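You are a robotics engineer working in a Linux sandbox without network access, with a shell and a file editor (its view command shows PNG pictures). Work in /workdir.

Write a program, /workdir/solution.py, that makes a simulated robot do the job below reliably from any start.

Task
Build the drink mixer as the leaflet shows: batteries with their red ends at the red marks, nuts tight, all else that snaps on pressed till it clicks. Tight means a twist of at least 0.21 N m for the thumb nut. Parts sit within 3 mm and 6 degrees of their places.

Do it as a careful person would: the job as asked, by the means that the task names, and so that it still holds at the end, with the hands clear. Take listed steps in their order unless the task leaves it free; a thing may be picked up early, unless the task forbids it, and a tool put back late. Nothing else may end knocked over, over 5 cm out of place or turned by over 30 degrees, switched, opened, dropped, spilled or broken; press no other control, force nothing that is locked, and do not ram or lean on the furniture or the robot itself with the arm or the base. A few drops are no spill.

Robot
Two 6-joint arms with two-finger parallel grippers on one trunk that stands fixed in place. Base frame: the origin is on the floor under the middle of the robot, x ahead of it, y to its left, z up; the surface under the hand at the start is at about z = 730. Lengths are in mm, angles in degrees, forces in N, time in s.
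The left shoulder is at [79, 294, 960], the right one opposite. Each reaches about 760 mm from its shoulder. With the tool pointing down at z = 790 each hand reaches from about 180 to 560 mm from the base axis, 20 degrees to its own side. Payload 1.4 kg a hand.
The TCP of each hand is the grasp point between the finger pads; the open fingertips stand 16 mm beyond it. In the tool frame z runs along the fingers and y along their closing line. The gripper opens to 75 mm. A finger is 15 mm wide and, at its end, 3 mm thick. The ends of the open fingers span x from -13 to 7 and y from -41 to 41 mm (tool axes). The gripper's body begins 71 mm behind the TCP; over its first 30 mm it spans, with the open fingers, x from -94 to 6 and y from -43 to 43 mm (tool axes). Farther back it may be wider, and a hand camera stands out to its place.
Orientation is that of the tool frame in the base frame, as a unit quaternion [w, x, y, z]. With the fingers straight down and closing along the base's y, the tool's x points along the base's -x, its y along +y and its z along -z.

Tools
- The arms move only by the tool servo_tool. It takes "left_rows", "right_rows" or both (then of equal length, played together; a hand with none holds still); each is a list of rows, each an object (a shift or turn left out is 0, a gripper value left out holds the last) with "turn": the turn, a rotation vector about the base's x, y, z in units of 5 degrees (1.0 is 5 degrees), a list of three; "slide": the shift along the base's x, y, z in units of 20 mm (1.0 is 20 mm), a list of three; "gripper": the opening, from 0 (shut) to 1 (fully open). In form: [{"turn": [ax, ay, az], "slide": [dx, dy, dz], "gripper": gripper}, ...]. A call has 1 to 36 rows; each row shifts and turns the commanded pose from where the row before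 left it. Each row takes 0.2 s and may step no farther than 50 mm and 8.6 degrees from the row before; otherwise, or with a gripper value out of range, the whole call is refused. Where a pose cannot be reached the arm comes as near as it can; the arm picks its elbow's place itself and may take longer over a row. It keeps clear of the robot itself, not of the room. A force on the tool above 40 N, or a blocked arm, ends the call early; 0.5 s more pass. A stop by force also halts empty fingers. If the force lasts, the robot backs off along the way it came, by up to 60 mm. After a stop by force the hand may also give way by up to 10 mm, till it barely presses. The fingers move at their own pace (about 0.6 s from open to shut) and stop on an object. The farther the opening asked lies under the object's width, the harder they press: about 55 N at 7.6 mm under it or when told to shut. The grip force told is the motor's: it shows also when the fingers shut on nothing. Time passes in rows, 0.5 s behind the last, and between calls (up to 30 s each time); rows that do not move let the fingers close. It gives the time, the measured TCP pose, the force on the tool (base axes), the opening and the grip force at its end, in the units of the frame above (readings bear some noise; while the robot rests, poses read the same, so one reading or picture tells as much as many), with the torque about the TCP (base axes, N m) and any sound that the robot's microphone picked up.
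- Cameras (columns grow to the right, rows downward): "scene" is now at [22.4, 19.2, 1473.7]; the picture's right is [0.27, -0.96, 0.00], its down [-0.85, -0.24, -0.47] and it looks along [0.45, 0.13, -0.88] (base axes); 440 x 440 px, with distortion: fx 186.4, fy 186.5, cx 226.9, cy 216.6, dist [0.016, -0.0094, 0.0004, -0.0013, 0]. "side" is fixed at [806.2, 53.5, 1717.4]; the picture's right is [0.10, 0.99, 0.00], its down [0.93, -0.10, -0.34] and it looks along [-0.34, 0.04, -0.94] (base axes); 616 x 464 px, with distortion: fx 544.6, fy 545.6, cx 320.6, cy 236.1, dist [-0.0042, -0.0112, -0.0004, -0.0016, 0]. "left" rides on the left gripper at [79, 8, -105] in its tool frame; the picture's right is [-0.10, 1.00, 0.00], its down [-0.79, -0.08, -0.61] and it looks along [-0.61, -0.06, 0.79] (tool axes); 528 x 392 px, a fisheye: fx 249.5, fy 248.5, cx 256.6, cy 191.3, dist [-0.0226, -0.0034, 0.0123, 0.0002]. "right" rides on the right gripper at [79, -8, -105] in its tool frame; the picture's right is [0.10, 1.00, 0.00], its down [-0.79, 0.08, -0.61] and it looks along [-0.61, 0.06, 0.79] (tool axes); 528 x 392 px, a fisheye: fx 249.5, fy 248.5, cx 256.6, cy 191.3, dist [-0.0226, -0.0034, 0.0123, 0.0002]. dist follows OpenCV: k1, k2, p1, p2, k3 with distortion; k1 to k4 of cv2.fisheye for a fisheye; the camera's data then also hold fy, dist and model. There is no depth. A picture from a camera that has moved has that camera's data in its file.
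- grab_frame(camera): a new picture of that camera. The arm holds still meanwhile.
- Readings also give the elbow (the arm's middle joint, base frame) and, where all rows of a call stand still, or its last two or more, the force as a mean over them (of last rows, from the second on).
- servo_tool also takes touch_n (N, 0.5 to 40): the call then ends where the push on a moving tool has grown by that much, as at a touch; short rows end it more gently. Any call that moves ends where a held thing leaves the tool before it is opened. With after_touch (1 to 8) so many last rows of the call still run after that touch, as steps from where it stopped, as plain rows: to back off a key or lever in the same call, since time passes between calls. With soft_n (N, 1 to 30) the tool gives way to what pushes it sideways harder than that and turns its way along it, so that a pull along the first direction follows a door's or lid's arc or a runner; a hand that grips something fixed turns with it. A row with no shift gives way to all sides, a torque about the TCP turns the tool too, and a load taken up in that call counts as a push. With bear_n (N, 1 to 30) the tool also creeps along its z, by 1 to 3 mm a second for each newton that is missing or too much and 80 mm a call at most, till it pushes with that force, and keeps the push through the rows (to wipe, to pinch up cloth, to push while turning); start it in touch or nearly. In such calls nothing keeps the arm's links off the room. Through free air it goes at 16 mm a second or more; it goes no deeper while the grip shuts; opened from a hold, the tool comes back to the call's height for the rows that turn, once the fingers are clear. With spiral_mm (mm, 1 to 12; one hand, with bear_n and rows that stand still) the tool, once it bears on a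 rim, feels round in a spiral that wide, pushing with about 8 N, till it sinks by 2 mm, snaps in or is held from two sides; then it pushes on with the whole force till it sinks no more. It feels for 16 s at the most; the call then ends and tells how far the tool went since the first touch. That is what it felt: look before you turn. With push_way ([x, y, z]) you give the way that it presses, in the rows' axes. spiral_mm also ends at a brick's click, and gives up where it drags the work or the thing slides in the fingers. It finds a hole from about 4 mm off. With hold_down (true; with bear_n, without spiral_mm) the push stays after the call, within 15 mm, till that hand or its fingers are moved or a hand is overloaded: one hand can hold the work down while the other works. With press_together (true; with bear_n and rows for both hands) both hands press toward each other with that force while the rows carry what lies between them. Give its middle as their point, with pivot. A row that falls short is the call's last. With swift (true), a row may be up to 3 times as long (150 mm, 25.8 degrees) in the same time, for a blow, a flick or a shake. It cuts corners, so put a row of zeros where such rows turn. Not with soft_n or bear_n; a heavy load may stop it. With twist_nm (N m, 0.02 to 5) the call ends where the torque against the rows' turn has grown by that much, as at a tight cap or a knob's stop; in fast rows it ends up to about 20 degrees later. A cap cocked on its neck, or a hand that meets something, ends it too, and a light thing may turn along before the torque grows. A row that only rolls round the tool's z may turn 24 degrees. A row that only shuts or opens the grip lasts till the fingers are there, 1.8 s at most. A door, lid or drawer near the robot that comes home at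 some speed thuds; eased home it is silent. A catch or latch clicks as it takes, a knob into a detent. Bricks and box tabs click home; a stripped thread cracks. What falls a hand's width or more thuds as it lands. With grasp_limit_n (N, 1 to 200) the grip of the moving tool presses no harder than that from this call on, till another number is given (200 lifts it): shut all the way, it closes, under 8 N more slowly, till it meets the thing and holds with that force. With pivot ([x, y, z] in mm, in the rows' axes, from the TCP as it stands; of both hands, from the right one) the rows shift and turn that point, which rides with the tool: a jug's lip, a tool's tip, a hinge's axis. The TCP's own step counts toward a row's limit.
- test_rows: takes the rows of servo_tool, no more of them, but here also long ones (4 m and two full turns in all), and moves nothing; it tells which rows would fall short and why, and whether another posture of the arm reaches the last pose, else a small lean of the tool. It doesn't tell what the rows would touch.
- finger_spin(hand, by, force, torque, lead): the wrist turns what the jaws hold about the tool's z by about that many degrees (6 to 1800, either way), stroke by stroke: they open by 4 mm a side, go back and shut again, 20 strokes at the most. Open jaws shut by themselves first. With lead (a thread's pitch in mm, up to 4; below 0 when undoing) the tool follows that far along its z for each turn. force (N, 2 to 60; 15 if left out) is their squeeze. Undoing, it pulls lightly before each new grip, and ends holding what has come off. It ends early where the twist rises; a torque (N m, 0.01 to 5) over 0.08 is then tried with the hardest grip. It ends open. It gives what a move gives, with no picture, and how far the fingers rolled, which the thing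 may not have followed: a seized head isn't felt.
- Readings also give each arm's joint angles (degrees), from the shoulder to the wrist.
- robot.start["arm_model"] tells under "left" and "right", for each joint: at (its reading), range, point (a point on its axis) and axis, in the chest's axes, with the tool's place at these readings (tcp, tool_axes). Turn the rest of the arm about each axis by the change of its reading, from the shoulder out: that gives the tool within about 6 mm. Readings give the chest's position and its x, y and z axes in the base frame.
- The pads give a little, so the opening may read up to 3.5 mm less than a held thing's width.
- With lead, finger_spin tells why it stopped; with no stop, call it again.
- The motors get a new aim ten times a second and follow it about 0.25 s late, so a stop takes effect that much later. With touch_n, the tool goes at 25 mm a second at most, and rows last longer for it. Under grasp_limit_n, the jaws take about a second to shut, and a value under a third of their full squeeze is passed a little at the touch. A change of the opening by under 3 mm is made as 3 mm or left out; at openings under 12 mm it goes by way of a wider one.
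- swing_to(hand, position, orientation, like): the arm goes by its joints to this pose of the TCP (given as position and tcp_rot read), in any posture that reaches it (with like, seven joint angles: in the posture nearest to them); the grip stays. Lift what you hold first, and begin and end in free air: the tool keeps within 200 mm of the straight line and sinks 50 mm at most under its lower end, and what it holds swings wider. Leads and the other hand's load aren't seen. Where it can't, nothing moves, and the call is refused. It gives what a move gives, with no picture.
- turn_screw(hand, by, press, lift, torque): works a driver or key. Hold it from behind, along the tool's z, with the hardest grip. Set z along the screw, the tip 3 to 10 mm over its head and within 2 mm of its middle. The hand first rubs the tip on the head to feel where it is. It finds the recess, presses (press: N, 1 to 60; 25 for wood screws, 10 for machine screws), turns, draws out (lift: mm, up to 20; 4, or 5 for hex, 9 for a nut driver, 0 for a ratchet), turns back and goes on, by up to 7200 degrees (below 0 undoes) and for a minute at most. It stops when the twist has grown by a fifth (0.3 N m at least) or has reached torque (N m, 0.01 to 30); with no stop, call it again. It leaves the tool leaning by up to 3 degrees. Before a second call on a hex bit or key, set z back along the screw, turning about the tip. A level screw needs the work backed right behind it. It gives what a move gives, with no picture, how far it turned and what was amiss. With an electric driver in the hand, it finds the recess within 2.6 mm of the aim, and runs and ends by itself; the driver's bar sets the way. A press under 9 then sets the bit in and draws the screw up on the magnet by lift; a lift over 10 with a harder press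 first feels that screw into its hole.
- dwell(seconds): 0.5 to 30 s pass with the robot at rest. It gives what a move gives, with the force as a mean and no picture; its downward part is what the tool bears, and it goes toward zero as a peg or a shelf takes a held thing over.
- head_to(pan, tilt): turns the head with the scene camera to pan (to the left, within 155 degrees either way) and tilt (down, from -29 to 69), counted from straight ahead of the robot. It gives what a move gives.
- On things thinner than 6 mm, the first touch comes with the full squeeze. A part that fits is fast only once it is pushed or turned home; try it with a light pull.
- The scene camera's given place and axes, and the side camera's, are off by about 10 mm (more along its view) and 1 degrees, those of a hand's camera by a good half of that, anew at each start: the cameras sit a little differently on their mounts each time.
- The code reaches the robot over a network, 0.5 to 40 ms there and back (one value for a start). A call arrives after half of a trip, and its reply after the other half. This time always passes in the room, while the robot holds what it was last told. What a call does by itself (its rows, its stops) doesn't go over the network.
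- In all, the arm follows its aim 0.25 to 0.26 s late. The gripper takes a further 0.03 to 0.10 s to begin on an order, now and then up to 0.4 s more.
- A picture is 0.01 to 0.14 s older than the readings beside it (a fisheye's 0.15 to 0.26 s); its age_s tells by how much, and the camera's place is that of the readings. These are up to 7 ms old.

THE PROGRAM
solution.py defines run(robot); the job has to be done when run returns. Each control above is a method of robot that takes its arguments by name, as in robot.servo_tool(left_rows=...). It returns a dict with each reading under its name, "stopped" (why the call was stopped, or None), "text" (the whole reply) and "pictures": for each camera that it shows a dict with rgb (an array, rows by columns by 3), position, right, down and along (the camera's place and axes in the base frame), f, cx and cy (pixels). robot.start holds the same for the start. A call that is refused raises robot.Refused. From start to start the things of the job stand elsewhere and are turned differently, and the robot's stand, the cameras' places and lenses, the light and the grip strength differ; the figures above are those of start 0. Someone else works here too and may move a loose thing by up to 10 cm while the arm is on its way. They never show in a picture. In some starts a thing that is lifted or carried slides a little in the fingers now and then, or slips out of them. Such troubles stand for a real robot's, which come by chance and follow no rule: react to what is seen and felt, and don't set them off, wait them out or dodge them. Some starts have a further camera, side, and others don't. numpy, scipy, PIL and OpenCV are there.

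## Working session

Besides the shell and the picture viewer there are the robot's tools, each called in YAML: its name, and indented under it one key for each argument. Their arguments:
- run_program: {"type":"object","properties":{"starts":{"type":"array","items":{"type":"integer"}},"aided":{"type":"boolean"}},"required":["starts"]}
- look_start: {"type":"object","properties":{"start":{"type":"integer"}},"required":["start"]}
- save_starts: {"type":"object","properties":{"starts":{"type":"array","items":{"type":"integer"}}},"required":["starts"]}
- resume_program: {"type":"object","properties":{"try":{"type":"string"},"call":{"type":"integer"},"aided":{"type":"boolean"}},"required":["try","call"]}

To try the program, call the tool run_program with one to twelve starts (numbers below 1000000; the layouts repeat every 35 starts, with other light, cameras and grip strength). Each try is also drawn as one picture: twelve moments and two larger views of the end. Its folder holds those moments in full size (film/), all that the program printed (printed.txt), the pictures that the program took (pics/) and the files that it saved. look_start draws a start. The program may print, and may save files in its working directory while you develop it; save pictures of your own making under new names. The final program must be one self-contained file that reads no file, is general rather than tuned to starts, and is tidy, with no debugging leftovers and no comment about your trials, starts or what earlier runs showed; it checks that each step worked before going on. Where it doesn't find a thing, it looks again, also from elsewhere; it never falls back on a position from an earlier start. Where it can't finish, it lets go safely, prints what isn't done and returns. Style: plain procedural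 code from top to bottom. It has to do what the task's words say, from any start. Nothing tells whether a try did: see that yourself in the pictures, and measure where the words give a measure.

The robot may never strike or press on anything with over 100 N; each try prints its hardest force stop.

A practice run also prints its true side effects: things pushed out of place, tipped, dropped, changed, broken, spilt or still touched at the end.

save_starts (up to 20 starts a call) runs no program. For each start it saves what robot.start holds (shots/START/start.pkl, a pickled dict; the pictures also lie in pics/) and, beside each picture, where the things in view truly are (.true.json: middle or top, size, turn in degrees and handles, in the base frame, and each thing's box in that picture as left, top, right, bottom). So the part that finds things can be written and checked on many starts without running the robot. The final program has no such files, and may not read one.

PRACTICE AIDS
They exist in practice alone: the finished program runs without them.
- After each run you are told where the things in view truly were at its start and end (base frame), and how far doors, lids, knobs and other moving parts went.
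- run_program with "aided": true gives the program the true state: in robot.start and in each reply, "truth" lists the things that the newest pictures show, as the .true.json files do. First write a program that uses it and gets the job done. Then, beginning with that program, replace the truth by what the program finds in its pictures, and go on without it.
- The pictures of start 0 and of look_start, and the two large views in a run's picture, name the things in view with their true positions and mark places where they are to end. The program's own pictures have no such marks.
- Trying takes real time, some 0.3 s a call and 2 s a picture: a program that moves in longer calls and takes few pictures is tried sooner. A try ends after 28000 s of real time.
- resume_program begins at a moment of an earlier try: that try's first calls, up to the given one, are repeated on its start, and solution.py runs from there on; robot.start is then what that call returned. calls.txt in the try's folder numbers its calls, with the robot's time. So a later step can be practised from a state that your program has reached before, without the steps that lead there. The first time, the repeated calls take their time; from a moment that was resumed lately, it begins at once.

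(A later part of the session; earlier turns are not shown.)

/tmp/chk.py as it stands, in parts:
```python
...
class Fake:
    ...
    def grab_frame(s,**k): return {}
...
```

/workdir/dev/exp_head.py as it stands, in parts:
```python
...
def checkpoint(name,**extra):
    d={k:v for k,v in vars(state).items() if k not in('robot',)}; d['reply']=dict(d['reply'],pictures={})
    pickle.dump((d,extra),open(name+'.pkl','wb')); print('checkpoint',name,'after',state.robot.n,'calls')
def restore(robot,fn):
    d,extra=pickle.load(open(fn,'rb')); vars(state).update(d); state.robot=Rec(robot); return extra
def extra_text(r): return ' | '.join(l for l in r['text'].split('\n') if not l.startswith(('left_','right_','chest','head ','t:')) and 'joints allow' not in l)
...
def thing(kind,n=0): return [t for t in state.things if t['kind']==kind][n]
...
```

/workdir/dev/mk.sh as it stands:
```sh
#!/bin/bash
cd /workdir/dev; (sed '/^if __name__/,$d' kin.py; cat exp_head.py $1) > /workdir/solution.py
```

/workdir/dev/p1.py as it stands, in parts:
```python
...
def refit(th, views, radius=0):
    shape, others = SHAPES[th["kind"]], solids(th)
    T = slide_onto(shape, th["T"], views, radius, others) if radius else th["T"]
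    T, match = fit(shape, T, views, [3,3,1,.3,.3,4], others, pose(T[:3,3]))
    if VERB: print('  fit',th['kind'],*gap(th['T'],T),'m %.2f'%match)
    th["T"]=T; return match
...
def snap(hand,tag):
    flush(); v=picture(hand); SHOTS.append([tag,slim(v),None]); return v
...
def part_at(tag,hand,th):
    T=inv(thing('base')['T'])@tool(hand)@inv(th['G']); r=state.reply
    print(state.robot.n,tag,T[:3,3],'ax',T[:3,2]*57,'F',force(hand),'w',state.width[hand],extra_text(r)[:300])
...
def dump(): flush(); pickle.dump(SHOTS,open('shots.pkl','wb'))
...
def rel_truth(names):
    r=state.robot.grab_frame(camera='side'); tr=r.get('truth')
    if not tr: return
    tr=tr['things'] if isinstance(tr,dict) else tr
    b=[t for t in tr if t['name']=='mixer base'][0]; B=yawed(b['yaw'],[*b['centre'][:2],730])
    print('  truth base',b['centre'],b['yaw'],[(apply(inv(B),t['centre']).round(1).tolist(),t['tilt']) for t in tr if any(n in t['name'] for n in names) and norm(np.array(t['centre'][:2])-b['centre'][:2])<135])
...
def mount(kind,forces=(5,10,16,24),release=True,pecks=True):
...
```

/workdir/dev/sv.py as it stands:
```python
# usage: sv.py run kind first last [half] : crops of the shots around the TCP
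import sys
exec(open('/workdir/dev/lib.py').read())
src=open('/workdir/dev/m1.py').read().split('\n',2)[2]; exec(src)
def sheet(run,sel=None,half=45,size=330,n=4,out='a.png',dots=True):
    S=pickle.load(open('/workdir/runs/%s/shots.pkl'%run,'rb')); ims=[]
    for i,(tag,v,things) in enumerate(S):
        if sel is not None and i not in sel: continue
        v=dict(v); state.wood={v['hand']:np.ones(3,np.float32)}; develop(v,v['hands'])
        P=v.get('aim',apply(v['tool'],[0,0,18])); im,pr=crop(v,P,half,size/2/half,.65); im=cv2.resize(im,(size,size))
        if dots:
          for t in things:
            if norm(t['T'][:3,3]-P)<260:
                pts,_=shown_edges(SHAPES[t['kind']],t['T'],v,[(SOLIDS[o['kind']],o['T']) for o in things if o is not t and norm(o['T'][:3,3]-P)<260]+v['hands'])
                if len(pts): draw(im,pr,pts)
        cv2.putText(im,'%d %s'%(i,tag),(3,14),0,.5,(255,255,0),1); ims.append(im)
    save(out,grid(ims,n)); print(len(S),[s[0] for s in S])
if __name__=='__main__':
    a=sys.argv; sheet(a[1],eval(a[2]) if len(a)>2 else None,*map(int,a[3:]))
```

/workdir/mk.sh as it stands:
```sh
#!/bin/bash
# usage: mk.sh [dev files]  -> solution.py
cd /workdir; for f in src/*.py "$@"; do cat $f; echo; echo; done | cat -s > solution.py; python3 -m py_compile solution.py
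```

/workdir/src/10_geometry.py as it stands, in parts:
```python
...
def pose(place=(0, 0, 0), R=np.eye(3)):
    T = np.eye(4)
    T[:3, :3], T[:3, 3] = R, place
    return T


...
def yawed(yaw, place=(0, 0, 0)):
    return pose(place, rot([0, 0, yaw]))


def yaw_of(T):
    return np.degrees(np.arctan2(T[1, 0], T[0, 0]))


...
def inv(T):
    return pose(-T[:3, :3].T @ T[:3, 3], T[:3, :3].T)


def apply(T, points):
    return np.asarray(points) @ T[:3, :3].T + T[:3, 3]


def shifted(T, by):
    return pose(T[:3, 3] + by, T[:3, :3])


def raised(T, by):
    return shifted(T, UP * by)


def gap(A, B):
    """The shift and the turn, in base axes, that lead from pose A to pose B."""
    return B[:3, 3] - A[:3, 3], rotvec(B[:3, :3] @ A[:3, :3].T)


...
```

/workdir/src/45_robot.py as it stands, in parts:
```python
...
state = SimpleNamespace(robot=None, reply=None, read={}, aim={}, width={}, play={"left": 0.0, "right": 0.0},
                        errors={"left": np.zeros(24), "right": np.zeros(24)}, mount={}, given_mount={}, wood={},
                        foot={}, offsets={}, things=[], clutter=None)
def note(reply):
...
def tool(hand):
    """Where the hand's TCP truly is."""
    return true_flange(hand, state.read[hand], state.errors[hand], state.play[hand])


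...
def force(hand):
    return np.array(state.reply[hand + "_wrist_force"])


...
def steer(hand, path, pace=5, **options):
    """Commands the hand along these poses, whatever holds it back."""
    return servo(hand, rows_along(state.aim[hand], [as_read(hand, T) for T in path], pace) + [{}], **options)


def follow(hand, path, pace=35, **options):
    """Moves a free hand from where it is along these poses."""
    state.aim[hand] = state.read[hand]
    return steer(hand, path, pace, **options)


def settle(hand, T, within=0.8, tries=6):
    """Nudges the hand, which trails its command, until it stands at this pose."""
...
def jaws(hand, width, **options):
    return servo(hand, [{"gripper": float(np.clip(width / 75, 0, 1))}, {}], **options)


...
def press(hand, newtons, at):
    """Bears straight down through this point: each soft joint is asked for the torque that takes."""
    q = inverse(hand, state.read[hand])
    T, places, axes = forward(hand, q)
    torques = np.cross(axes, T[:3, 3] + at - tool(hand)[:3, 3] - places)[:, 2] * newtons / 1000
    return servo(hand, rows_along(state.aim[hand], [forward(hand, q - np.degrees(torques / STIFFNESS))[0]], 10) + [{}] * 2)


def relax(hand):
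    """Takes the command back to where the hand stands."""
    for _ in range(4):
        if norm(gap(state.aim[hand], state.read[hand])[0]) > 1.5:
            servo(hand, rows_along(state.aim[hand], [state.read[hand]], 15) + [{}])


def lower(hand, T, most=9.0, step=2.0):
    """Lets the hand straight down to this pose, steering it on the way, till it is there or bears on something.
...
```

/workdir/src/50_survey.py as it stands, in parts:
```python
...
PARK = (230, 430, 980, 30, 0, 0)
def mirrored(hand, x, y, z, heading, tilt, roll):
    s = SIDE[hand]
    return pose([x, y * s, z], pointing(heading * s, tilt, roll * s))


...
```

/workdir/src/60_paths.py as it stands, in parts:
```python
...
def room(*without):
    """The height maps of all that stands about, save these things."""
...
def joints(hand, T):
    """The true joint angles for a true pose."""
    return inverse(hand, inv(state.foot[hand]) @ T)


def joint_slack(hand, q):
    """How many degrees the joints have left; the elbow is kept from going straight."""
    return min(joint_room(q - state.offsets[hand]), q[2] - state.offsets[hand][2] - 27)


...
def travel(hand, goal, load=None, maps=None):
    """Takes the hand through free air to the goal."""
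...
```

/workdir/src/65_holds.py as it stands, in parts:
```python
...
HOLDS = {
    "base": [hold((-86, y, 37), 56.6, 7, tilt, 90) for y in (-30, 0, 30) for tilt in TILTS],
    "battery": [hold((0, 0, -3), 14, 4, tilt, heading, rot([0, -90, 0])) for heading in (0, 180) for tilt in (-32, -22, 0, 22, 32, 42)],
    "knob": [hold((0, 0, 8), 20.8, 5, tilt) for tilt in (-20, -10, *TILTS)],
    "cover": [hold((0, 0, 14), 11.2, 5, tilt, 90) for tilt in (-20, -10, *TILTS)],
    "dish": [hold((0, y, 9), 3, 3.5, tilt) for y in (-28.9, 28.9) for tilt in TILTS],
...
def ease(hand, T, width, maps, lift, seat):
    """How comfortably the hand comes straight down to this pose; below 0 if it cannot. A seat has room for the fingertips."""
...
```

View /workdir/v/a.png

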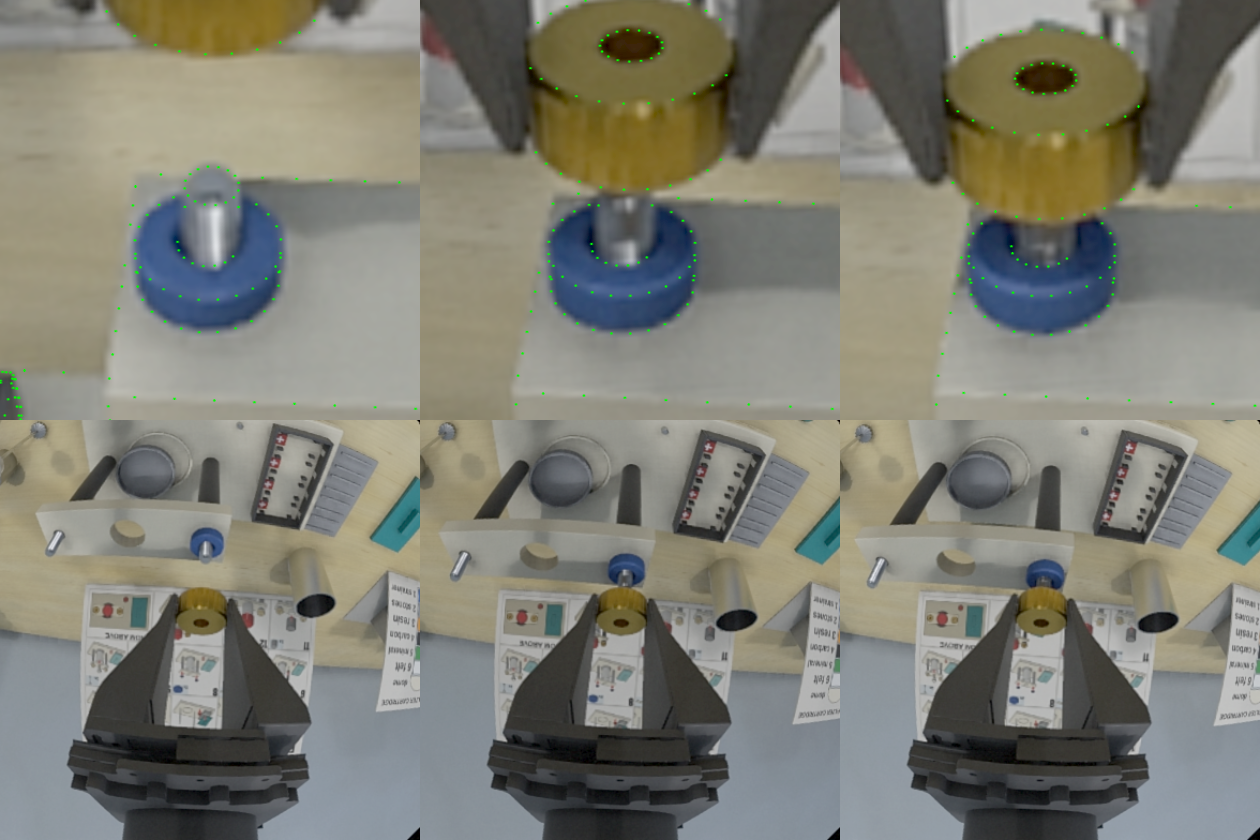

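```bash
cd /workdir; cat > dev/e8.py <<'E'
def run(robot):
    x=restore(robot,'/workdir/runs/018_start2/nut_on.pkl'); note(robot.start); hand=x['hand']; k=x['k']
    th=[t for t in state.things if t['kind']=='nut' and 'G' in t][0]; B=thing('base')['T']
    G=th['G']; T0=tool(hand)@inv(G); th['G']=G=inv(shifted(T0,B[:3,:3]@[0,2.4,-2.7]))@tool(hand); T0=tool(hand)@inv(G)
    yaw=yaw_of(T0)
    P=lambda off,z,a=0: yawed(yaw+a,apply(B,[-4+off[0],off[1],z]))@G
    try:
        state.aim[hand]=state.read[hand]
        for off in[(0,0),(0,-1.5),(1.5,0),(-1.5,0),(0,1.2),(0,0)]:
            relax(hand); steer(hand,[P(off,175)],4); settle(hand,P(off,174),.6); lower(hand,P(off,164)); part_at('try%s'%(off,),hand,th); rel_truth(['nut'])
        checkpoint('nut_mid',hand=hand,k=k)
        press(hand,6,(tool(hand)@inv(G))[:3,3]); part_at('press',hand,th); rel_truth(['nut']); relax(hand)
        for a in range(-10,-71,-10):
            settle(hand,P((0,0),(inv(B)@tool(hand)@inv(G))[2,3],a),1,2); lower(hand,P((0,0),160,a)); part_at('turn%d'%a,hand,th); print('  tq',state.reply[hand+'_torque']); rel_truth(['nut']); relax(hand)
        checkpoint('nut_turned',hand=hand,k=k)
        steer(hand,[raised(tool(hand),12)],3); part_at('pull',hand,th); rel_truth(['nut'])
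    finally: dump()
E
./mk.sh dev/exp_head.py dev/p1.py dev/e8.py; grep -n "^37[0-9]\|^38[0-3]" runs/018_start2/calls.txt | cut -c1-120
```

```text
370:370 483.3 s servo_tool
371:371 484.2 s servo_tool
372:372 485.1 s servo_tool
373:373 485.1 s grab_frame
374:374 485.1 s grab_frame
375:375 486.5 s servo_tool
376:376 486.5 s grab_frame
377:377 487.6 s servo_tool
378:378 489.6 s servo_tool
379:379 489.6 s grab_frame
380:380 491.1 s servo_tool
381:381 491.2 s grab_frame
382:382 492.7 s servo_tool
383:383 492.7 s grab_frame
```

resume_program:
  try: "018_start2"
  call: 421
  aided: true

```text
refused: call: 1 to 389 in that try
```

resume_program:
  try: "018_start2"
  call: 374
  aided: true

```text
start 2: the program ran to its end; ended at 671 s after 227 calls; force stops 0; side effects: mx nut1 is still touched; picture: runs/019_start2/film.png
truly, at the start (base frame, mm): mixer base middle [496.0, -7.0, 815.0], turned -86.0 degrees; drip dish middle [569.0, 269.0, 736.0], turned 79.0 degrees; steel beaker middle [557.0, 173.0, 775.0], turned -90.0 degrees; motor bridge middle [263.0, -169.0, 736.0], turned -170.0 degrees; post sleeve middle [425.0, -347.0, 795.0], turned -90.0 degrees; buffer ring middle [336.0, 77.0, 734.0], turned 124.0 degrees; post sleeve middle [475.0, -347.0, 795.0], turned -90.0 degrees; buffer ring middle [382.0, -53.0, 734.0], turned 85.0 degrees; whisk middle [394.0, -194.0, 786.0], turned -14.0 degrees; mixer battery middle [247.0, 225.0, 737.0], turned -126.0 degrees; mixer battery middle [214.0, 32.0, 737.0], turned 16.0 degrees; mixer battery middle [271.0, -33.0, 737.0], turned 19.0 degrees; mixer battery middle [297.0, 139.0, 737.0], turned -133.0 degrees; thumb nut middle [309.0, -357.0, 737.0], turned -34.0 degrees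; thumb nut middle [558.0, -204.0, 737.0], turned -5.0 degrees; battery cover middle [424.0, 290.0, 740.0], turned -93.0 degrees
truly, at the end (base frame, mm): mixer base middle [428.0, 4.0, 815.0], turned -87.0 degrees; drip dish middle [440.0, -57.0, 764.0], turned 117.0 degrees; steel beaker middle [557.0, 173.0, 775.0], turned -90.0 degrees; motor bridge middle [430.0, -46.0, 874.0], turned 94.0 degrees; post sleeve middle [434.0, -100.0, 811.0], turned 20.0 degrees; buffer ring middle [427.0, 8.0, 884.0], turned 114.0 degrees; post sleeve middle [427.0, 8.0, 811.0], turned -90.0 degrees; buffer ring middle [348.0, -54.0, 734.0], turned 93.0 degrees; whisk middle [394.0, -194.0, 786.0], turned -14.0 degrees; mixer battery middle [247.0, 225.0, 737.0], turned -126.0 degrees; mixer battery middle [214.0, 32.0, 737.0], turned 16.0 degrees; mixer battery middle [271.0, -33.0, 737.0], turned 19.0 degrees; mixer battery middle [297.0, 139.0, 737.0], turned -133.0 degrees; thumb nut middle [309.0, -357.0, 737.0], turned -34.0 degrees; thumb nut middle [427.0, 8.0, 903.0], turned 6.0 degrees; battery cover middle [424.0, 290.0, 740.0], turned -93.0 degrees
 F [0.7 2.1 3. ] w 27.0 
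  truth base [428.0, 4.0, 815.0] -87.0 [([-4.0, 0.2, 173.0], 0)]
52 try(1.5, 0) [ -4.    0.5 166.1] ax [ 0.5 -0.4 57. ] F [1.2 2.8 2.7] w 27.0 
  truth base [428.0, 4.0, 815.0] -87.0 [([-4.0, 0.2, 173.0], 0)]
68 try(-1.5, 0) [ -6.1   0.1 169.8] ax [ 0.5 -0.5 57. ] F [-0.1  1.4  4.4] w 27.0 
  truth base [428.0, 4.0, 815.0] -87.0 [([-6.1, -1.7, 177.0], 1)]
87 try(0, 1.2) [ -4.4   0.7 166. ] ax [ 0.2 -0.2 57. ] F [0.3 0.4 3.9] w 27.0 
  truth base [428.0, 4.0, 815.0] -87.0 [([-4.0, -0.8, 173.0], 0)]
104 try(0, 0) [ -4.3   0.5 166.4] ax [ 0.2 -0.2 57. ] F [0.3 0.8 1.5] w 27.0 
  truth base [428.0, 4.0, 815.0] -87.0 [([-4.0, -0.8, 173.0], 0)]
checkpoint nut_mid after 105 calls
106 press [ -4.3  -0.1 165.7] ax [ 0.2  0.  57. ] F [ 0.2 -0.2  4.4] w 27.0 
  truth base [428.0, 4.0, 815.0] -87.0 [([-4.0, -0.8, 173.0], 0)]
115 turn-10 [ -4.2   0.7 166.3] ax [ 0.1 -0.4 57. ] F [2.4 2.3 3.8] w 27.0 
  tq [-0.08, 0.1, 0.0]
  truth base [428.0, 4.0, 815.0] -87.0 [([-4.0, -0.8, 173.0], 0)]
124 turn-20 [ -3.7   0.7 166. ] ax [ 0.1 -0.7 57. ] F [2.1 1.  1.9] w 27.0 
  tq [-0.1, 0.11, -0.03]
  truth base [428.0, 4.0, 815.0] -87.0 [([-4.0, -0.8, 173.0], 0)]
133 turn-30 [ -3.8   0.8 166.1] ax [ 0.2 -0.5 57. ] F [ 0.4 -1.9  0.2] w 26.9 
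  tq [0.08, 0.0, -0.03]
  truth base [428.0, 4.0, 815.0] -87.0 [([-4.0, -0.8, 173.0], 0)]
142 turn-40 [ -3.5   0.8 166. ] ax [-0.2 -0.4 57. ] F [-1.1 -2.1  0.3] w 26.9 
  tq [0.13, 0.01, 0.02]
  truth base [428.0, 4.0, 815.0] -87.0 [([-4.0, -0.8, 173.0], 0)]
151 turn-50 [ -3.7   0.1 166. ] ax [ 0.  -0.5 57. ] F [3.7 0.5 3.8] w 26.9 
  tq [-0.13, 0.14, 0.0]
  truth base [428.0, 4.0, 815.0] -87.0 [([-4.0, -0.8, 173.0], 0)]
160 turn-60 [ -3.4   0.5 165.6] ax [ 0.6 -1.5 57. ] F [-0.3 -2.6  1.5] w 26.9 
  tq [0.02, -0.02, 0.0]
  truth base [428.0, 4.0, 815.0] -87.0 [([-4.0, -0.8, 173.0], 0)]
224 turn-70 [ -2.3  -0.5 161.9] ax [ 4.6 -4.8 56.6] F [ 4.2  5.4 16.1] w 26.9 right hand out of reach, approached as far as the arm can: row 1 (row 1: joint 4 at its end (1 is at the shoulder); short by 4.0 mm and 3.0 degrees)
  tq [-0.31, 0.4, 0.04]
  truth base [428.0, 4.0, 815.0] -87.0 [([-4.0, -0.8, 173.0], 0)]
checkpoint nut_turned after 225 calls
226 pull [ -2.1  -0.3 162.2] ax [ 4.7 -5.  56.6] F [ 4.3  5.1 14.6] w 26.9 right hand out of reach, approached as far as the arm can: row 4 (row 4: joint 4 at its end (1 is at the shoulder); short by 4.0 mm and 0.0 degrees)
  truth base [428.0, 4.0, 815.0] -87.0 [([-4.0, -0.8, 173.0], 0)]
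```

```bash
cd /workdir; cat > dev/e8.py <<'E'
def stroke_range(T,hands):
    maps=room(*[t for t in state.things if t['kind']=='nut' and t.get('on')]); best=None
    for hand in hands:
        for n,g in enumerate(HOLDS['nut']):
            ok=[ease(hand,T@yawed(a)@g['G'],36,maps,15,True)>=0 and joint_slack(hand,joints(hand,T@yawed(a)@g['G']))>7 for a in range(0,720,15)]; run=0
            for i,o in enumerate(ok):
                run=run+1 if o else 0; sc=min(run-1,12)*15-g['tilt']
                if best is None or sc>best[0]: best=(sc,hand,n,i*15,(i-min(run-1,12))*15)
            print(hand,g['tilt'],''.join('#' if o else '.' for o in ok[:24]))
    return best[1:]
def run(robot):
    x=restore(robot,'/workdir/runs/019_start2/nut_mid.pkl'); note(robot.start); hand=x['hand']; k=x['k']
    th=[t for t in state.things if t['kind']=='nut' and 'G' in t][0]; B=thing('base')['T']
    try:
        relax(hand); T=pose((tool(hand)@inv(th['G']))[:3,3]); th['T']=T; th['on']=True
        jaws(hand,36); follow(hand,[raised(tool(hand),30)],10); snap(hand,'nut'); rel_truth(['nut'])
        h2,n,hi,lo=stroke_range(T,['left','right']); G=HOLDS['nut'][n]['G']; print(h2,n,hi,lo)
        if h2!=hand: travel(hand,mirrored(hand,*PARK)); hand=h2; jaws(hand,36)
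        travel(hand,raised(T@yawed(hi)@G,25)); refit(th,[snap(hand,'above')]); T=pose(th['T'][:3,3]); print(T[:3,3])
        for s in range(14):
            settle(hand,T@yawed(hi)@G,1.2); jaws(hand,0); th['G']=inv(T)@tool(hand); start=tool(hand); C=raised(start,-1); tq=[]
            for a in range(0,hi-lo,30):
                r=steer(hand,[T@yawed(-b)@inv(T)@C for b in range(a+6,a+31,6)],15,twist_nm=.2); tq.append(state.reply[hand+'_torque'][2])
                if r['stopped']: break
            print(s,'turned',gap(start,tool(hand))[1],'lag',*gap(state.read[hand],state.aim[hand]),'tq',tq,force(hand),extra_text(state.reply)[:120]); rel_truth(['nut'])
            if r['stopped']: break
            relax(hand); jaws(hand,36); T[2,3]=(tool(hand)@inv(th['G']))[2,3]; print('   z',T[2,3]-730)
            follow(hand,[T@yawed(b)@G for b in range(lo,hi+1,7)],25)
        checkpoint('nut_14',hand=hand,T=T)
    finally: dump()
E
./mk.sh dev/exp_head.py dev/p1.py dev/e8.py
```

```text
(no output)
```

resume_program:
  try: "019_start2"
  call: 479
  aided: true

```text
start 2: the program ran to its end; ended at 863 s after 174 calls; force stops 0; side effects: mx nut1 is still touched; picture: runs/020_start2/film.png
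truly, at the start (base frame, mm): mixer base middle [496.0, -7.0, 815.0], turned -86.0 degrees; drip dish middle [569.0, 269.0, 736.0], turned 79.0 degrees; steel beaker middle [557.0, 173.0, 775.0], turned -90.0 degrees; motor bridge middle [263.0, -169.0, 736.0], turned -170.0 degrees; post sleeve middle [425.0, -347.0, 795.0], turned -90.0 degrees; buffer ring middle [336.0, 77.0, 734.0], turned 124.0 degrees; post sleeve middle [475.0, -347.0, 795.0], turned -90.0 degrees; buffer ring middle [382.0, -53.0, 734.0], turned 85.0 degrees; whisk middle [394.0, -194.0, 786.0], turned -14.0 degrees; mixer battery middle [247.0, 225.0, 737.0], turned -126.0 degrees; mixer battery middle [214.0, 32.0, 737.0], turned 16.0 degrees; mixer battery middle [271.0, -33.0, 737.0], turned 19.0 degrees; mixer battery middle [297.0, 139.0, 737.0], turned -133.0 degrees; thumb nut middle [309.0, -357.0, 737.0], turned -34.0 degrees; thumb nut middle [558.0, -204.0, 737.0], turned -5.0 degrees; battery cover middle [424.0, 290.0, 740.0], turned -93.0 degrees
truly, at the end (base frame, mm): mixer base middle [428.0, 4.0, 815.0], turned -87.0 degrees; drip dish middle [439.0, -57.0, 764.0], turned 117.0 degrees; steel beaker middle [557.0, 173.0, 775.0], turned -90.0 degrees; motor bridge middle [430.0, -46.0, 874.0], turned 94.0 degrees; post sleeve middle [434.0, -100.0, 811.0], turned 20.0 degrees; buffer ring middle [427.0, 8.0, 884.0], turned 114.0 degrees; post sleeve middle [427.0, 8.0, 811.0], turned -90.0 degrees; buffer ring middle [348.0, -54.0, 734.0], turned 93.0 degrees; whisk middle [394.0, -194.0, 786.0], turned -14.0 degrees; mixer battery middle [247.0, 225.0, 737.0], turned -126.0 degrees; mixer battery middle [214.0, 32.0, 737.0], turned 16.0 degrees; mixer battery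 middle [271.0, -33.0, 737.0], turned 19.0 degrees; mixer battery middle [297.0, 139.0, 737.0], turned -133.0 degrees; thumb nut middle [309.0, -357.0, 737.0], turned -34.0 degrees; thumb nut middle [428.0, 8.0, 896.0], turned 54.0 degrees; battery cover middle [424.0, 290.0, 740.0], turned -93.0 degrees
172.0], 0)]
   z 165.5691767522501
2 turned [  0.5   0.3 180. ] lag [ 0.4  0.7 -0.3] [ 0.2 -0.3  0. ] tq [0.06, 0.09, 0.08, 0.07, 0.07, 0.03] [-1.4  1.6  0.6] 
  truth base [428.0, 4.0, 815.0] -87.0 [([-4.0, -0.8, 171.0], 0)]
   z 165.57634632689258
3 turned [   0.5   -0.5 -179.4] lag [ 0.9  1.3 -0. ] [ 0.4  0.3 -0.6] tq [0.03, 0.03, -0.02, 0.07, 0.07, 0.0] [-1.8  1.7 -0.1] 
  truth base [428.0, 4.0, 815.0] -87.0 [([-4.0, -0.8, 171.0], 0)]
   z 164.56642723697325
4 turned [  -0.1   -1.5 -178.7] lag [-0.1  0.9 -0.5] [ 1.  -0.1 -1.2] tq [0.02, 0.02, 0.07, 0.0, 0.09, 0.03] [ 1.7 -2.2  2.7] 
  truth base [428.0, 4.0, 815.0] -87.0 [([-4.0, -0.8, 170.0], 0)]
   z 164.0314956179618
5 turned [  -0.3    0.1 -179.8] lag [ 1.   1.1 -0.5] [-0.  -0.2 -0.2] tq [0.06, 0.09, 0.07, 0.02, 0.05, 0.01] [ 4.  -3.   2.1] 
  truth base [428.0, 4.0, 815.0] -87.0 [([-4.0, -0.8, 169.0], 0)]
   z 163.12341957843364
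6 turned [  -1.1   -0.8 -179.2] lag [1.2 1.1 0.3] [ 0.5 -0.7 -0.7] tq [-0.01, 0.06, 0.06, 0.05, 0.0, 0.1] [-7.1  5.4  0.6] 
  truth base [428.0, 4.0, 815.0] -87.0 [([-4.0, -0.8, 169.0], 0)]
   z 161.23998986327103
7 turned [   0.    -1.6 -178.9] lag [ 0.3  0.8 -0.5] [ 1.1 -0.  -1.1] tq [0.05, 0.04, 0.08, 0.07, 0.07, 0.01] [ 0.7 -0.3  1.2] 
  truth base [428.0, 4.0, 815.0] -87.0 [([-4.0, -0.8, 168.0], 0)]
   z 160.14738688363502
8 turned [  -0.8    0.8 -179.6] lag [ 1.   1.4 -0.2] [-0.5 -0.5 -0.4] tq [0.06, 0.01, 0.04, -0.03, 0.03, -0.01] [-1.5  0.3  0.2] 
  truth base [428.0, 4.0, 815.0] -87.0 [([-4.0, -0.8, 168.0], 0)]
   z 161.44767574209482
9 turned [  -0.3   -1.3 -179.4] lag [ 0.1  0.7 -0.3] [ 0.9 -0.3 -0.6] tq [-0.01, 0.04, 0.06, 0.08, 0.04, 0.04] [-1.8  1.7  0.3] 
  truth base [428.0, 4.0, 815.0] -87.0 [([-4.0, -0.8, 167.0], 0)]
   z 160.44535040410346
10 turned [  -0.3   -0.5 -179.6] lag [ 0.4  1.3 -0.3] [ 0.3 -0.2 -0.4] tq [0.08, 0.03, 0.04, 0.04, 0.06, 0.04] [ 0.1 -0.5  1.7] 
  truth base [428.0, 4.0, 815.0] -87.0 [([-4.0, -0.8, 166.0], 0)]
   z 159.7491270463081
11 turned [  -0.3    0.1 -179.6] lag [ 0.8  0.7 -0.7] [-0.  -0.2 -0.4] tq [0.03, 0.04, 0.01, 0.04, 0.02, 0.05] [-3.2  0.8 -0.1] 
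  truth base [428.0, 4.0, 815.0] -87.0 [([-4.0, 0.2, 166.0], 0)]
   z 159.300505581062
12 turned [ -0.4   0.3 -24.1] lag [0. 0. 0.] [0. 0. 0.] tq [-0.07] [-1.3  1.7  0.2] stopped in row 5 (left hand): the torque grew by the amount asked; the commanded pose is now the measured one
  truth base [428.0, 4.0, 815.0] -87.0 [([-4.0, 0.2, 166.0], 0)]
checkpoint nut_14 after 174 calls
```

```bash
cd /workdir; cut -c1-200 runs/020_start2/printed.txt | head -50
```

```text
  truth base [428.0, 4.0, 815.0] -87.0 [([-4.0, -0.8, 173.0], 0)]
left 0 ...###........###.......
left 10 #####..........#########
left 20 ####............########
left 28 ####............########
left 35 ####............########
left 42 ####............########
left 48 ####............########
right 0 ........................
right 10 ........................
right 20 ########..............##
right 28 ########..............##
right 35 #########.............##
right 42 #########.............##
right 48 #########.............##
left 1 405 225
[425.8  18.8 895.5]
0 turned [  -1.2    0.2 -179.9] lag [ 0.9  1.1 -0.1] [-0.2 -0.8 -0.1] tq [0.03, 0.03, 0.09, 0.04, 0.03, 0.01] [-1.8  1.9  0.1] 
  truth base [428.0, 4.0, 815.0] -87.0 [([-4.0, -0.8, 173.0], 0)]
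   z 165.08260550641535
1 turned [  -0.1    0.1 -179.8] lag [ 0.6  0.7 -0.4] [-0.1 -0.1 -0.2] tq [0.02, 0.07, 0.02, 0.07, 0.04, 0.03] [-0.3  1.1  0.7] 
  truth base [428.0, 4.0, 815.0] -87.0 [([-4.0, -0.8, 172.0], 0)]
   z 165.5691767522501
2 turned [  0.5   0.3 180. ] lag [ 0.4  0.7 -0.3] [ 0.2 -0.3  0. ] tq [0.06, 0.09, 0.08, 0.07, 0.07, 0.03] [-1.4  1.6  0.6] 
  truth base [428.0, 4.0, 815.0] -87.0 [([-4.0, -0.8, 171.0], 0)]
   z 165.57634632689258
3 turned [   0.5   -0.5 -179.4] lag [ 0.9  1.3 -0. ] [ 0.4  0.3 -0.6] tq [0.03, 0.03, -0.02, 0.07, 0.07, 0.0] [-1.8  1.7 -0.1] 
  truth base [428.0, 4.0, 815.0] -87.0 [([-4.0, -0.8, 171.0], 0)]
   z 164.56642723697325
4 turned [  -0.1   -1.5 -178.7] lag [-0.1  0.9 -0.5] [ 1.  -0.1 -1.2] tq [0.02, 0.02, 0.07, 0.0, 0.09, 0.03] [ 1.7 -2.2  2.7] 
  truth base [428.0, 4.0, 815.0] -87.0 [([-4.0, -0.8, 170.0], 0)]
   z 164.0314956179618
5 turned [  -0.3    0.1 -179.8] lag [ 1.   1.1 -0.5] [-0.  -0.2 -0.2] tq [0.06, 0.09, 0.07, 0.02, 0.05, 0.01] [ 4.  -3.   2.1] 
  truth base [428.0, 4.0, 815.0] -87.0 [([-4.0, -0.8, 169.0], 0)]
   z 163.12341957843364
6 turned [  -1.1   -0.8 -179.2] lag [1.2 1.1 0.3] [ 0.5 -0.7 -0.7] tq [-0.01, 0.06, 0.06, 0.05, 0.0, 0.1] [-7.1  5.4  0.6] 
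  truth base [428.0, 4.0, 815.0] -87.0 [([-4.0, -0.8, 169.0], 0)]
   z 161.23998986327103
7 turned [   0.    -1.6 -178.9] lag [ 0.3  0.8 -0.5] [ 1.1 -0.  -1.1] tq [0.05, 0.04, 0.08, 0.07, 0.07, 0.01] [ 0.7 -0.3  1.2] 
  truth base [428.0, 4.0, 815.0] -87.0 [([-4.0, -0.8, 168.0], 0)]
   z 160.14738688363502
8 turned [  -0.8    0.8 -179.6] lag [ 1.   1.4 -0.2] [-0.5 -0.5 -0.4] tq [0.06, 0.01, 0.04, -0.03, 0.03, -0.01] [-1.5  0.3  0.2] 
  truth base [428.0, 4.0, 815.0] -87.0 [([-4.0, -0.8, 168.0], 0)]
   z 161.44767574209482
9 turned [  -0.3   -1.3 -179.4] lag [ 0.1  0.7 -0.3] [ 0.9 -0.3 -0.6] tq [-0.01, 0.04, 0.06, 0.08, 0.04, 0.04] [-1.8  1.7  0.3] 
  truth base [428.0, 4.0, 815.0] -87.0 [([-4.0, -0.8, 167.0], 0)]
   z 160.44535040410346
10 turned [  -0.3   -0.5 -179.6] lag [ 0.4  1.3 -0.3] [ 0.3 -0.2 -0.4] tq [0.08, 0.03, 0.04, 0.04, 0.06, 0.04] [ 0.1 -0.5  1.7] 
  truth base [428.0, 4.0, 815.0] -87.0 [([-4.0, -0.8, 166.0], 0)]
   z 159.7491270463081
```

```bash
cd /workdir; cat > dev/e8.py <<'E'
def yaws():
    tr=state.robot.grab_frame(camera='side')['truth']; tr=tr['things'] if isinstance(tr,dict) else tr
    return [(t['yaw'],t['centre'][2]) for t in tr if t['name']=='mixer base' or t['name']=='thumb nut' and t['centre'][2]>800], [{k:v for k,v in t.items() if k not in('name','centre','size','yaw','tilt','foot_top_z','box')} for t in tr if t['name']=='thumb nut']
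def run(robot):
    x=restore(robot,'/workdir/runs/020_start2/nut_14.pkl'); note(robot.start); hand=x['hand']; T=x['T']
    C=tool(hand); state.aim[hand]=state.read[hand]; print(yaws())
    for a in list(range(2,40,2))+list(range(40,90,5)):
        steer(hand,[T@yawed(-a)@inv(T)@C],15); r=state.reply
        print(a,gap(C,tool(hand))[1][2].round(1),'tq',r[hand+'_torque'],force(hand),yaws()[0],extra_text(r)[:100])
        if 'crack' in r['text']: break
    relax(hand); jaws(hand,40); follow(hand,[raised(tool(hand),40)],10)
E
./mk.sh dev/exp_head.py dev/p1.py dev/e8.py; tail -1 runs/020_start2/calls.txt
```

```text
653 863.4 s grab_frame
```

resume_program:
  try: "020_start2"
  call: 653
  aided: true

```text
start 2: the program ran to its end; ended at 895 s after 62 calls; force stops 0; side effects: none; picture: runs/021_start2/film.png
truly, at the start (base frame, mm): mixer base middle [496.0, -7.0, 815.0], turned -86.0 degrees; drip dish middle [569.0, 269.0, 736.0], turned 79.0 degrees; steel beaker middle [557.0, 173.0, 775.0], turned -90.0 degrees; motor bridge middle [263.0, -169.0, 736.0], turned -170.0 degrees; post sleeve middle [425.0, -347.0, 795.0], turned -90.0 degrees; buffer ring middle [336.0, 77.0, 734.0], turned 124.0 degrees; post sleeve middle [475.0, -347.0, 795.0], turned -90.0 degrees; buffer ring middle [382.0, -53.0, 734.0], turned 85.0 degrees; whisk middle [394.0, -194.0, 786.0], turned -14.0 degrees; mixer battery middle [247.0, 225.0, 737.0], turned -126.0 degrees; mixer battery middle [214.0, 32.0, 737.0], turned 16.0 degrees; mixer battery middle [271.0, -33.0, 737.0], turned 19.0 degrees; mixer battery middle [297.0, 139.0, 737.0], turned -133.0 degrees; thumb nut middle [309.0, -357.0, 737.0], turned -34.0 degrees; thumb nut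 middle [558.0, -204.0, 737.0], turned -5.0 degrees; battery cover middle [424.0, 290.0, 740.0], turned -93.0 degrees
truly, at the end (base frame, mm): mixer base middle [428.0, 4.0, 815.0], turned -87.0 degrees; drip dish middle [439.0, -56.0, 764.0], turned 117.0 degrees; steel beaker middle [557.0, 173.0, 775.0], turned -90.0 degrees; motor bridge middle [430.0, -46.0, 874.0], turned 93.0 degrees; post sleeve middle [434.0, -100.0, 811.0], turned 20.0 degrees; buffer ring middle [427.0, 8.0, 884.0], turned 114.0 degrees; post sleeve middle [427.0, 8.0, 811.0], turned -90.0 degrees; buffer ring middle [348.0, -54.0, 734.0], turned 93.0 degrees; whisk middle [394.0, -194.0, 786.0], turned -14.0 degrees; mixer battery middle [247.0, 225.0, 737.0], turned -126.0 degrees; mixer battery middle [214.0, 32.0, 737.0], turned 16.0 degrees; mixer battery middle [271.0, -33.0, 737.0], turned 19.0 degrees; mixer battery middle [297.0, 139.0, 737.0], turned -133.0 degrees; thumb nut middle [309.0, -357.0, 737.0], turned -34.0 degrees; thumb nut middle [428.0, 8.0, 896.0], turned 34.0 degrees; battery cover middle [424.0, 290.0, 740.0], turned -93.0 degrees
([(-87.0, 815.0), (54.0, 896.0)], [{}, {}])
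2 -0.5 tq [0.13, 0.0, 0.16] [ 0.  -1.3  0.2] [(-87.0, 815.0), (54.0, 896.0)] 
4 -1.8 tq [0.14, -0.04, 0.22] [-1.6  0.3  0.6] [(-87.0, 815.0), (53.0, 896.0)] 
6 -3.3 tq [0.16, 0.04, 0.22] [ 0.8 -2.5  1.1] [(-87.0, 815.0), (51.0, 896.0)] 
8 -5.3 tq [0.05, -0.02, 0.25] [-4.2  2.1  0.5] [(-87.0, 815.0), (49.0, 896.0)] 
10 -7.0 tq [0.07, -0.01, 0.41] [-4.5  2.1 -0.5] [(-87.0, 815.0), (48.0, 896.0)] 
12 -8.8 tq [0.08, -0.02, 0.39] [-2.   0.6  0.3] [(-87.0, 815.0), (46.0, 896.0)] 
14 -10.3 tq [-0.09, -0.04, 0.42] [-1.7  0.9 -0.5] [(-87.0, 815.0), (44.0, 896.0)] 
16 -12.4 tq [0.0, -0.05, 0.42] [-1.8 -2.1  0.4] [(-87.0, 815.0), (43.0, 896.0)] 
18 -14.0 tq [0.09, -0.01, 0.51] [ 1.5 -2.3  1.8] [(-87.0, 815.0), (41.0, 896.0)] 
20 -16.0 tq [-0.3, 0.02, 0.5] [ 2.1 -1.2  1. ] [(-87.0, 815.0), (40.0, 896.0)] 
22 -17.6 tq [0.15, -0.08, 0.58] [ 0.  -2.2  0.6] [(-87.0, 815.0), (39.0, 896.0)] 
24 -19.0 tq [-0.09, 0.02, 0.6] [-2.5 -0.7 -0.1] [(-87.0, 815.0), (37.0, 896.0)] 
26 -20.9 tq [0.02, -0.06, 0.61] [-2.4  0.1  0.5] [(-87.0, 815.0), (36.0, 896.0)] 
28 -22.9 tq [0.02, 0.0, 0.69] [ 2.2 -3.7  1.1] [(-87.0, 815.0), (36.0, 896.0)] 
30 -25.4 tq [0.02, 0.11, 0.52] [ 0.2 -1.5 -0.4] [(-87.0, 815.0), (36.0, 896.0)] 
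32 -27.9 tq [0.18, 0.04, 0.39] [ 4.2 -3.8  0.5] [(-87.0, 815.0), (35.0, 896.0)] 
34 -30.0 tq [-0.01, 0.0, 0.49] [-2.9  1.1 -0.6] [(-87.0, 815.0), (35.0, 896.0)] 
36 -32.3 tq [0.04, 0.05, 0.43] [ 0.1 -0.8  0.6] [(-87.0, 815.0), (35.0, 896.0)] 
38 -34.8 tq [-0.05, 0.07, 0.4] [ 1.3 -2.7  1.5] [(-87.0, 815.0), (35.0, 896.0)] 
40 -37.0 tq [-0.1, 0.12, 0.3] [-2.4  1.7 -0.7] [(-87.0, 815.0), (35.0, 896.0)] 
45 -42.6 tq [-0.03, -0.02, 0.23] [ 1.8 -0.6 -0.3] [(-87.0, 815.0), (35.0, 896.0)] 
50 -48.7 tq [0.0, 0.1, 0.05] [ 5.6 -5.   1.1] [(-87.0, 815.0), (35.0, 896.0)] 
55 -52.9 tq [0.01, -0.04, 0.2] [-2.6  0.7  0.7] [(-87.0, 815.0), (35.0, 896.0)] 
60 -56.3 tq [0.0, 0.13, 0.43] [ 2.  -1.5  0.9] [(-87.0, 815.0), (34.0, 896.0)] 
65 -59.9 tq [0.15, -0.18, 0.67] [ 0.3 -2.5  0.7] [(-87.0, 815.0), (34.0, 896.0)] 
70 -65.8 tq [0.05, -0.02, 0.57] [ 4.1 -3.7  1.9] [(-87.0, 815.0), (34.0, 896.0)] 
75 -71.4 tq [0.01, 0.0, 0.41] [ 0.4 -2.5  1.2] [(-87.0, 815.0), (34.0, 896.0)] 
80 -77.1 tq [-0.04, -0.02, 0.29] [-2.1  1.3 -0.2] [(-87.0, 815.0), (34.0, 896.0)] 
85 -83.1 tq [0.03, -0.07, 0.14] [-1.3  0.6  0.5] [(-87.0, 815.0), (34.0, 896.0)]
```

```bash
cd /workdir; cut -c1-200 runs/021_start2/printed.txt | head -14
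```

```text
([(-87.0, 815.0), (54.0, 896.0)], [{}, {}])
2 -0.5 tq [0.13, 0.0, 0.16] [ 0.  -1.3  0.2] [(-87.0, 815.0), (54.0, 896.0)] 
4 -1.8 tq [0.14, -0.04, 0.22] [-1.6  0.3  0.6] [(-87.0, 815.0), (53.0, 896.0)] 
6 -3.3 tq [0.16, 0.04, 0.22] [ 0.8 -2.5  1.1] [(-87.0, 815.0), (51.0, 896.0)] 
8 -5.3 tq [0.05, -0.02, 0.25] [-4.2  2.1  0.5] [(-87.0, 815.0), (49.0, 896.0)] 
10 -7.0 tq [0.07, -0.01, 0.41] [-4.5  2.1 -0.5] [(-87.0, 815.0), (48.0, 896.0)] 
12 -8.8 tq [0.08, -0.02, 0.39] [-2.   0.6  0.3] [(-87.0, 815.0), (46.0, 896.0)] 
14 -10.3 tq [-0.09, -0.04, 0.42] [-1.7  0.9 -0.5] [(-87.0, 815.0), (44.0, 896.0)] 
16 -12.4 tq [0.0, -0.05, 0.42] [-1.8 -2.1  0.4] [(-87.0, 815.0), (43.0, 896.0)] 
18 -14.0 tq [0.09, -0.01, 0.51] [ 1.5 -2.3  1.8] [(-87.0, 815.0), (41.0, 896.0)] 
20 -16.0 tq [-0.3, 0.02, 0.5] [ 2.1 -1.2  1. ] [(-87.0, 815.0), (40.0, 896.0)] 
22 -17.6 tq [0.15, -0.08, 0.58] [ 0.  -2.2  0.6] [(-87.0, 815.0), (39.0, 896.0)] 
24 -19.0 tq [-0.09, 0.02, 0.6] [-2.5 -0.7 -0.1] [(-87.0, 815.0), (37.0, 896.0)] 
26 -20.9 tq [0.02, -0.06, 0.61] [-2.4  0.1  0.5] [(-87.0, 815.0), (36.0, 896.0)] 
```

```bash
cd /workdir
cat > dev/e8.py <<'E'
def run(robot):
    x=restore(robot,'/workdir/runs/020_start2/nut_14.pkl'); note(robot.start); state.last='left'; state.aim={}
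    [t for t in state.things if t['kind']=='nut' and t.get('on')][0]['T']=x['T']
    travel('left',mirrored('left',*PARK))
    try:
        hand,th,seat,k,goal=mount('whisk',(5,10,16)); checkpoint('whisk')
        th['T']=thing('base')['T']@seat
        hand,th,seat,k,goal=mount('motor',(5,10,16,22),pecks=False); checkpoint('motor')
    finally: dump()
E
./mk.sh dev/exp_head.py dev/p1.py dev/e8.py; tail -1 runs/021_start2/calls.txt
```

```text
715 894.5 s servo_tool
```

resume_program:
  try: "021_start2"
  call: 715
  aided: true

```text
start 2: the program ran to its end; ended at 1005 s after 94 calls; force stops 0; side effects: none; picture: runs/022_start2/film.png
truly, at the start (base frame, mm): mixer base middle [496.0, -7.0, 815.0], turned -86.0 degrees; drip dish middle [569.0, 269.0, 736.0], turned 79.0 degrees; steel beaker middle [557.0, 173.0, 775.0], turned -90.0 degrees; motor bridge middle [263.0, -169.0, 736.0], turned -170.0 degrees; post sleeve middle [425.0, -347.0, 795.0], turned -90.0 degrees; buffer ring middle [336.0, 77.0, 734.0], turned 124.0 degrees; post sleeve middle [475.0, -347.0, 795.0], turned -90.0 degrees; buffer ring middle [382.0, -53.0, 734.0], turned 85.0 degrees; whisk middle [394.0, -194.0, 786.0], turned -14.0 degrees; mixer battery middle [247.0, 225.0, 737.0], turned -126.0 degrees; mixer battery middle [214.0, 32.0, 737.0], turned 16.0 degrees; mixer battery middle [271.0, -33.0, 737.0], turned 19.0 degrees; mixer battery middle [297.0, 139.0, 737.0], turned -133.0 degrees; thumb nut middle [309.0, -357.0, 737.0], turned -34.0 degrees; thumb nut middle [558.0, -204.0, 737.0], turned -5.0 degrees; battery cover middle [424.0, 290.0, 740.0], turned -93.0 degrees
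truly, at the end (base frame, mm): mixer base middle [428.0, 4.0, 815.0], turned -87.0 degrees; drip dish middle [439.0, -56.0, 764.0], turned 117.0 degrees; steel beaker middle [557.0, 173.0, 775.0], turned -90.0 degrees; motor bridge middle [430.0, -46.0, 874.0], turned 93.0 degrees; post sleeve middle [434.0, -100.0, 811.0], turned 20.0 degrees; buffer ring middle [427.0, 8.0, 884.0], turned 114.0 degrees; post sleeve middle [427.0, 8.0, 811.0], turned -90.0 degrees; buffer ring middle [348.0, -54.0, 734.0], turned 93.0 degrees; whisk middle [430.0, -47.0, 836.0], turned 36.0 degrees; mixer battery middle [247.0, 225.0, 737.0], turned -126.0 degrees; mixer battery middle [214.0, 32.0, 737.0], turned 16.0 degrees; mixer battery middle [271.0, -33.0, 737.0], turned 19.0 degrees; mixer battery middle [297.0, 139.0, 737.0], turned -133.0 degrees; thumb nut middle [309.0, -357.0, 737.0], turned -34.0 degrees; thumb nut middle [428.0, 8.0, 896.0], turned 34.0 degrees; battery cover middle [424.0, 290.0, 740.0], turned -93.0 degrees
JOB whisk (array([50.,  0., 50.]), ('right', 3, 0, 135), 'tilt', 28, 45)
  off [-0.5 -0.6  0.6] [ 0.2 -0.2  0.1]
14 shut [ 393.5 -182.7  849. ] F [-0.6  0.5 -0.8] w 28.2 g 51.1 
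15 lifted [ 391.1 -183.5  889.1] F [-0.2 -1.1 -0.6] w 28.2 g 50.9 
  in hand [ 0.5 -1.4  0.5] [-0.6 -0.2  0. ] m 0.62
  base [-2.6  0.9  0.1] [ 0.1  0.1 -0.2] m 0.64
  in hand [-0.  -0.2  0.2] [ 0.1 -0.1 -0. ] m 0.60
  base [-0.   0.1  0.4] [ 0.  0. -0.] m 0.61
  in hand [-0.1 -0.1  0.2] [ 0. -0. -0.] m 0.55
31 peck [ 50.5  -1.  142.6] ax [-0.1  0.1 57. ] F [4.6 4.  2.4] w 28.2 
41 down [51.4 -0.5 58.3] ax [-0.2  0.1 57. ] F [-0.2  0.5  1.1] w 28.2 
43 press5 [54.1 -2.2 51.5] ax [-0.7  0.4 57. ] F [1.1 1.7 1. ] w 28.2 
44 press10 [54.8 -2.6 50.2] ax [-1.   0.3 57. ] F [ 3.7  1.2 11. ] w 28.2 
45 press16 [56.  -4.1 49.2] ax [-1.2  0.3 57. ] F [ 2.8  0.9 14.4] w 28.2 
47 relaxed [52.7 -0.9 52.9] ax [-0.4 -0.5 57. ] F [-0.8 -0.5 -1.3] w 28.2 
  sits [51.9 -0.5 52.1]
  truth base [428.0, 4.0, 815.0] -87.0 [([51.0, -0.7, 106.0], 0)]
checkpoint whisk after 51 calls
JOB motor (array([ 50.,   0., 160.]), ('right', 2, 105, 75), 'tilt', 20, 53)
  off [-0.1  0.  -0. ] [ 0.2 -0.1  0.1]
61 shut [ 438.9 -253.7  767.2] F [ 3.3 -0.3  0. ] w 38.7 g 51.2 
62 lifted [ 434.4 -253.4  810.7] F [-0.1 -0.1 -1.3] w 38.7 g 51.0 
  in hand [ 0.6 -1.5  0. ] [0.3 0.1 0. ] m 0.62
  base [ 3.6 -1.9 -0.2] [-0.1 -0.2 -0. ] m 0.53
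  in hand [-0.5  0.   0.5] [-0.  -0.3  0. ] m 0.72
  base [-0.4  0.4  1.1] [-0.  -0.2  0.1] m 0.39
  in hand [-0.2 -0.   0.3] [-0.  -0.1  0. ] m 0.62
77 near [ 50.7  -0.8 158.6] ax [-0.1  0.1 57. ] F [ 0.8  0.  -1.4] w 38.7 
83 down [ 49.2  -0.1 151.7] ax [ 0.3 -0.5 57. ] F [-3.3 -3.   1.7] w 38.7 
85 press5 [ 49.3  -0.6 151.5] ax [ 0.1 -0.2 57. ] F [-0.9 -1.5  3.2] w 38.7 
86 press10 [ 49.1  -1.2 150.8] ax [-0.2 -0.2 57. ] F [-2.4 -3.   6. ] w 38.7 
87 press16 [ 49.3  -1.7 150. ] ax [-0.3 -0.1 57. ] F [-0.5 -0.2 13.8] w 38.7 
88 press22 [ 49.7  -2.5 148.4] ax [-0.4  0.  57. ] F [ 0.5  0.  19.7] w 38.7 heard: snap
90 relaxed [ 49.3  -0.8 150.9] ax [-0.2 -0.6 57. ] F [ 1.7 -0.7 -0.5] w 38.7 
  sits [ 49.5  -0.9 150.5]
  truth base [428.0, 4.0, 815.0] -87.0 [([50.0, -0.6, 144.0], 0)]
checkpoint motor after 94 calls
```

```bash
cd /workdir; cut -c1-200 runs/022_start2/printed.txt | head -24;  python3 dev/sv.py 022_start2 None 70 330
```

```text
JOB whisk (array([50.,  0., 50.]), ('right', 3, 0, 135), 'tilt', 28, 45)
  off [-0.5 -0.6  0.6] [ 0.2 -0.2  0.1]
14 shut [ 393.5 -182.7  849. ] F [-0.6  0.5 -0.8] w 28.2 g 51.1 
15 lifted [ 391.1 -183.5  889.1] F [-0.2 -1.1 -0.6] w 28.2 g 50.9 
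  in hand [ 0.5 -1.4  0.5] [-0.6 -0.2  0. ] m 0.62
  base [-2.6  0.9  0.1] [ 0.1  0.1 -0.2] m 0.64
  in hand [-0.  -0.2  0.2] [ 0.1 -0.1 -0. ] m 0.60
  base [-0.   0.1  0.4] [ 0.  0. -0.] m 0.61
  in hand [-0.1 -0.1  0.2] [ 0. -0. -0.] m 0.55
31 peck [ 50.5  -1.  142.6] ax [-0.1  0.1 57. ] F [4.6 4.  2.4] w 28.2 
41 down [51.4 -0.5 58.3] ax [-0.2  0.1 57. ] F [-0.2  0.5  1.1] w 28.2 
43 press5 [54.1 -2.2 51.5] ax [-0.7  0.4 57. ] F [1.1 1.7 1. ] w 28.2 
44 press10 [54.8 -2.6 50.2] ax [-1.   0.3 57. ] F [ 3.7  1.2 11. ] w 28.2 
45 press16 [56.  -4.1 49.2] ax [-1.2  0.3 57. ] F [ 2.8  0.9 14.4] w 28.2 
47 relaxed [52.7 -0.9 52.9] ax [-0.4 -0.5 57. ] F [-0.8 -0.5 -1.3] w 28.2 
  sits [51.9 -0.5 52.1]
  truth base [428.0, 4.0, 815.0] -87.0 [([51.0, -0.7, 106.0], 0)]
checkpoint whisk after 51 calls
JOB motor (array([ 50.,   0., 160.]), ('right', 2, 105, 75), 'tilt', 20, 53)
  off [-0.1  0.  -0. ] [ 0.2 -0.1  0.1]
61 shut [ 438.9 -253.7  767.2] F [ 3.3 -0.3  0. ] w 38.7 g 51.2 
62 lifted [ 434.4 -253.4  810.7] F [-0.1 -0.1 -1.3] w 38.7 g 51.0 
  in hand [ 0.6 -1.5  0. ] [0.3 0.1 0. ] m 0.62
  base [ 3.6 -1.9 -0.2] [-0.1 -0.2 -0. ] m 0.53
16 ['above', 'near', 'at', 'held', 'over', 'close', 'down', 'after', 'above', 'near', 'at', 'held', 'over', 'close', 'down', 'after']
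```

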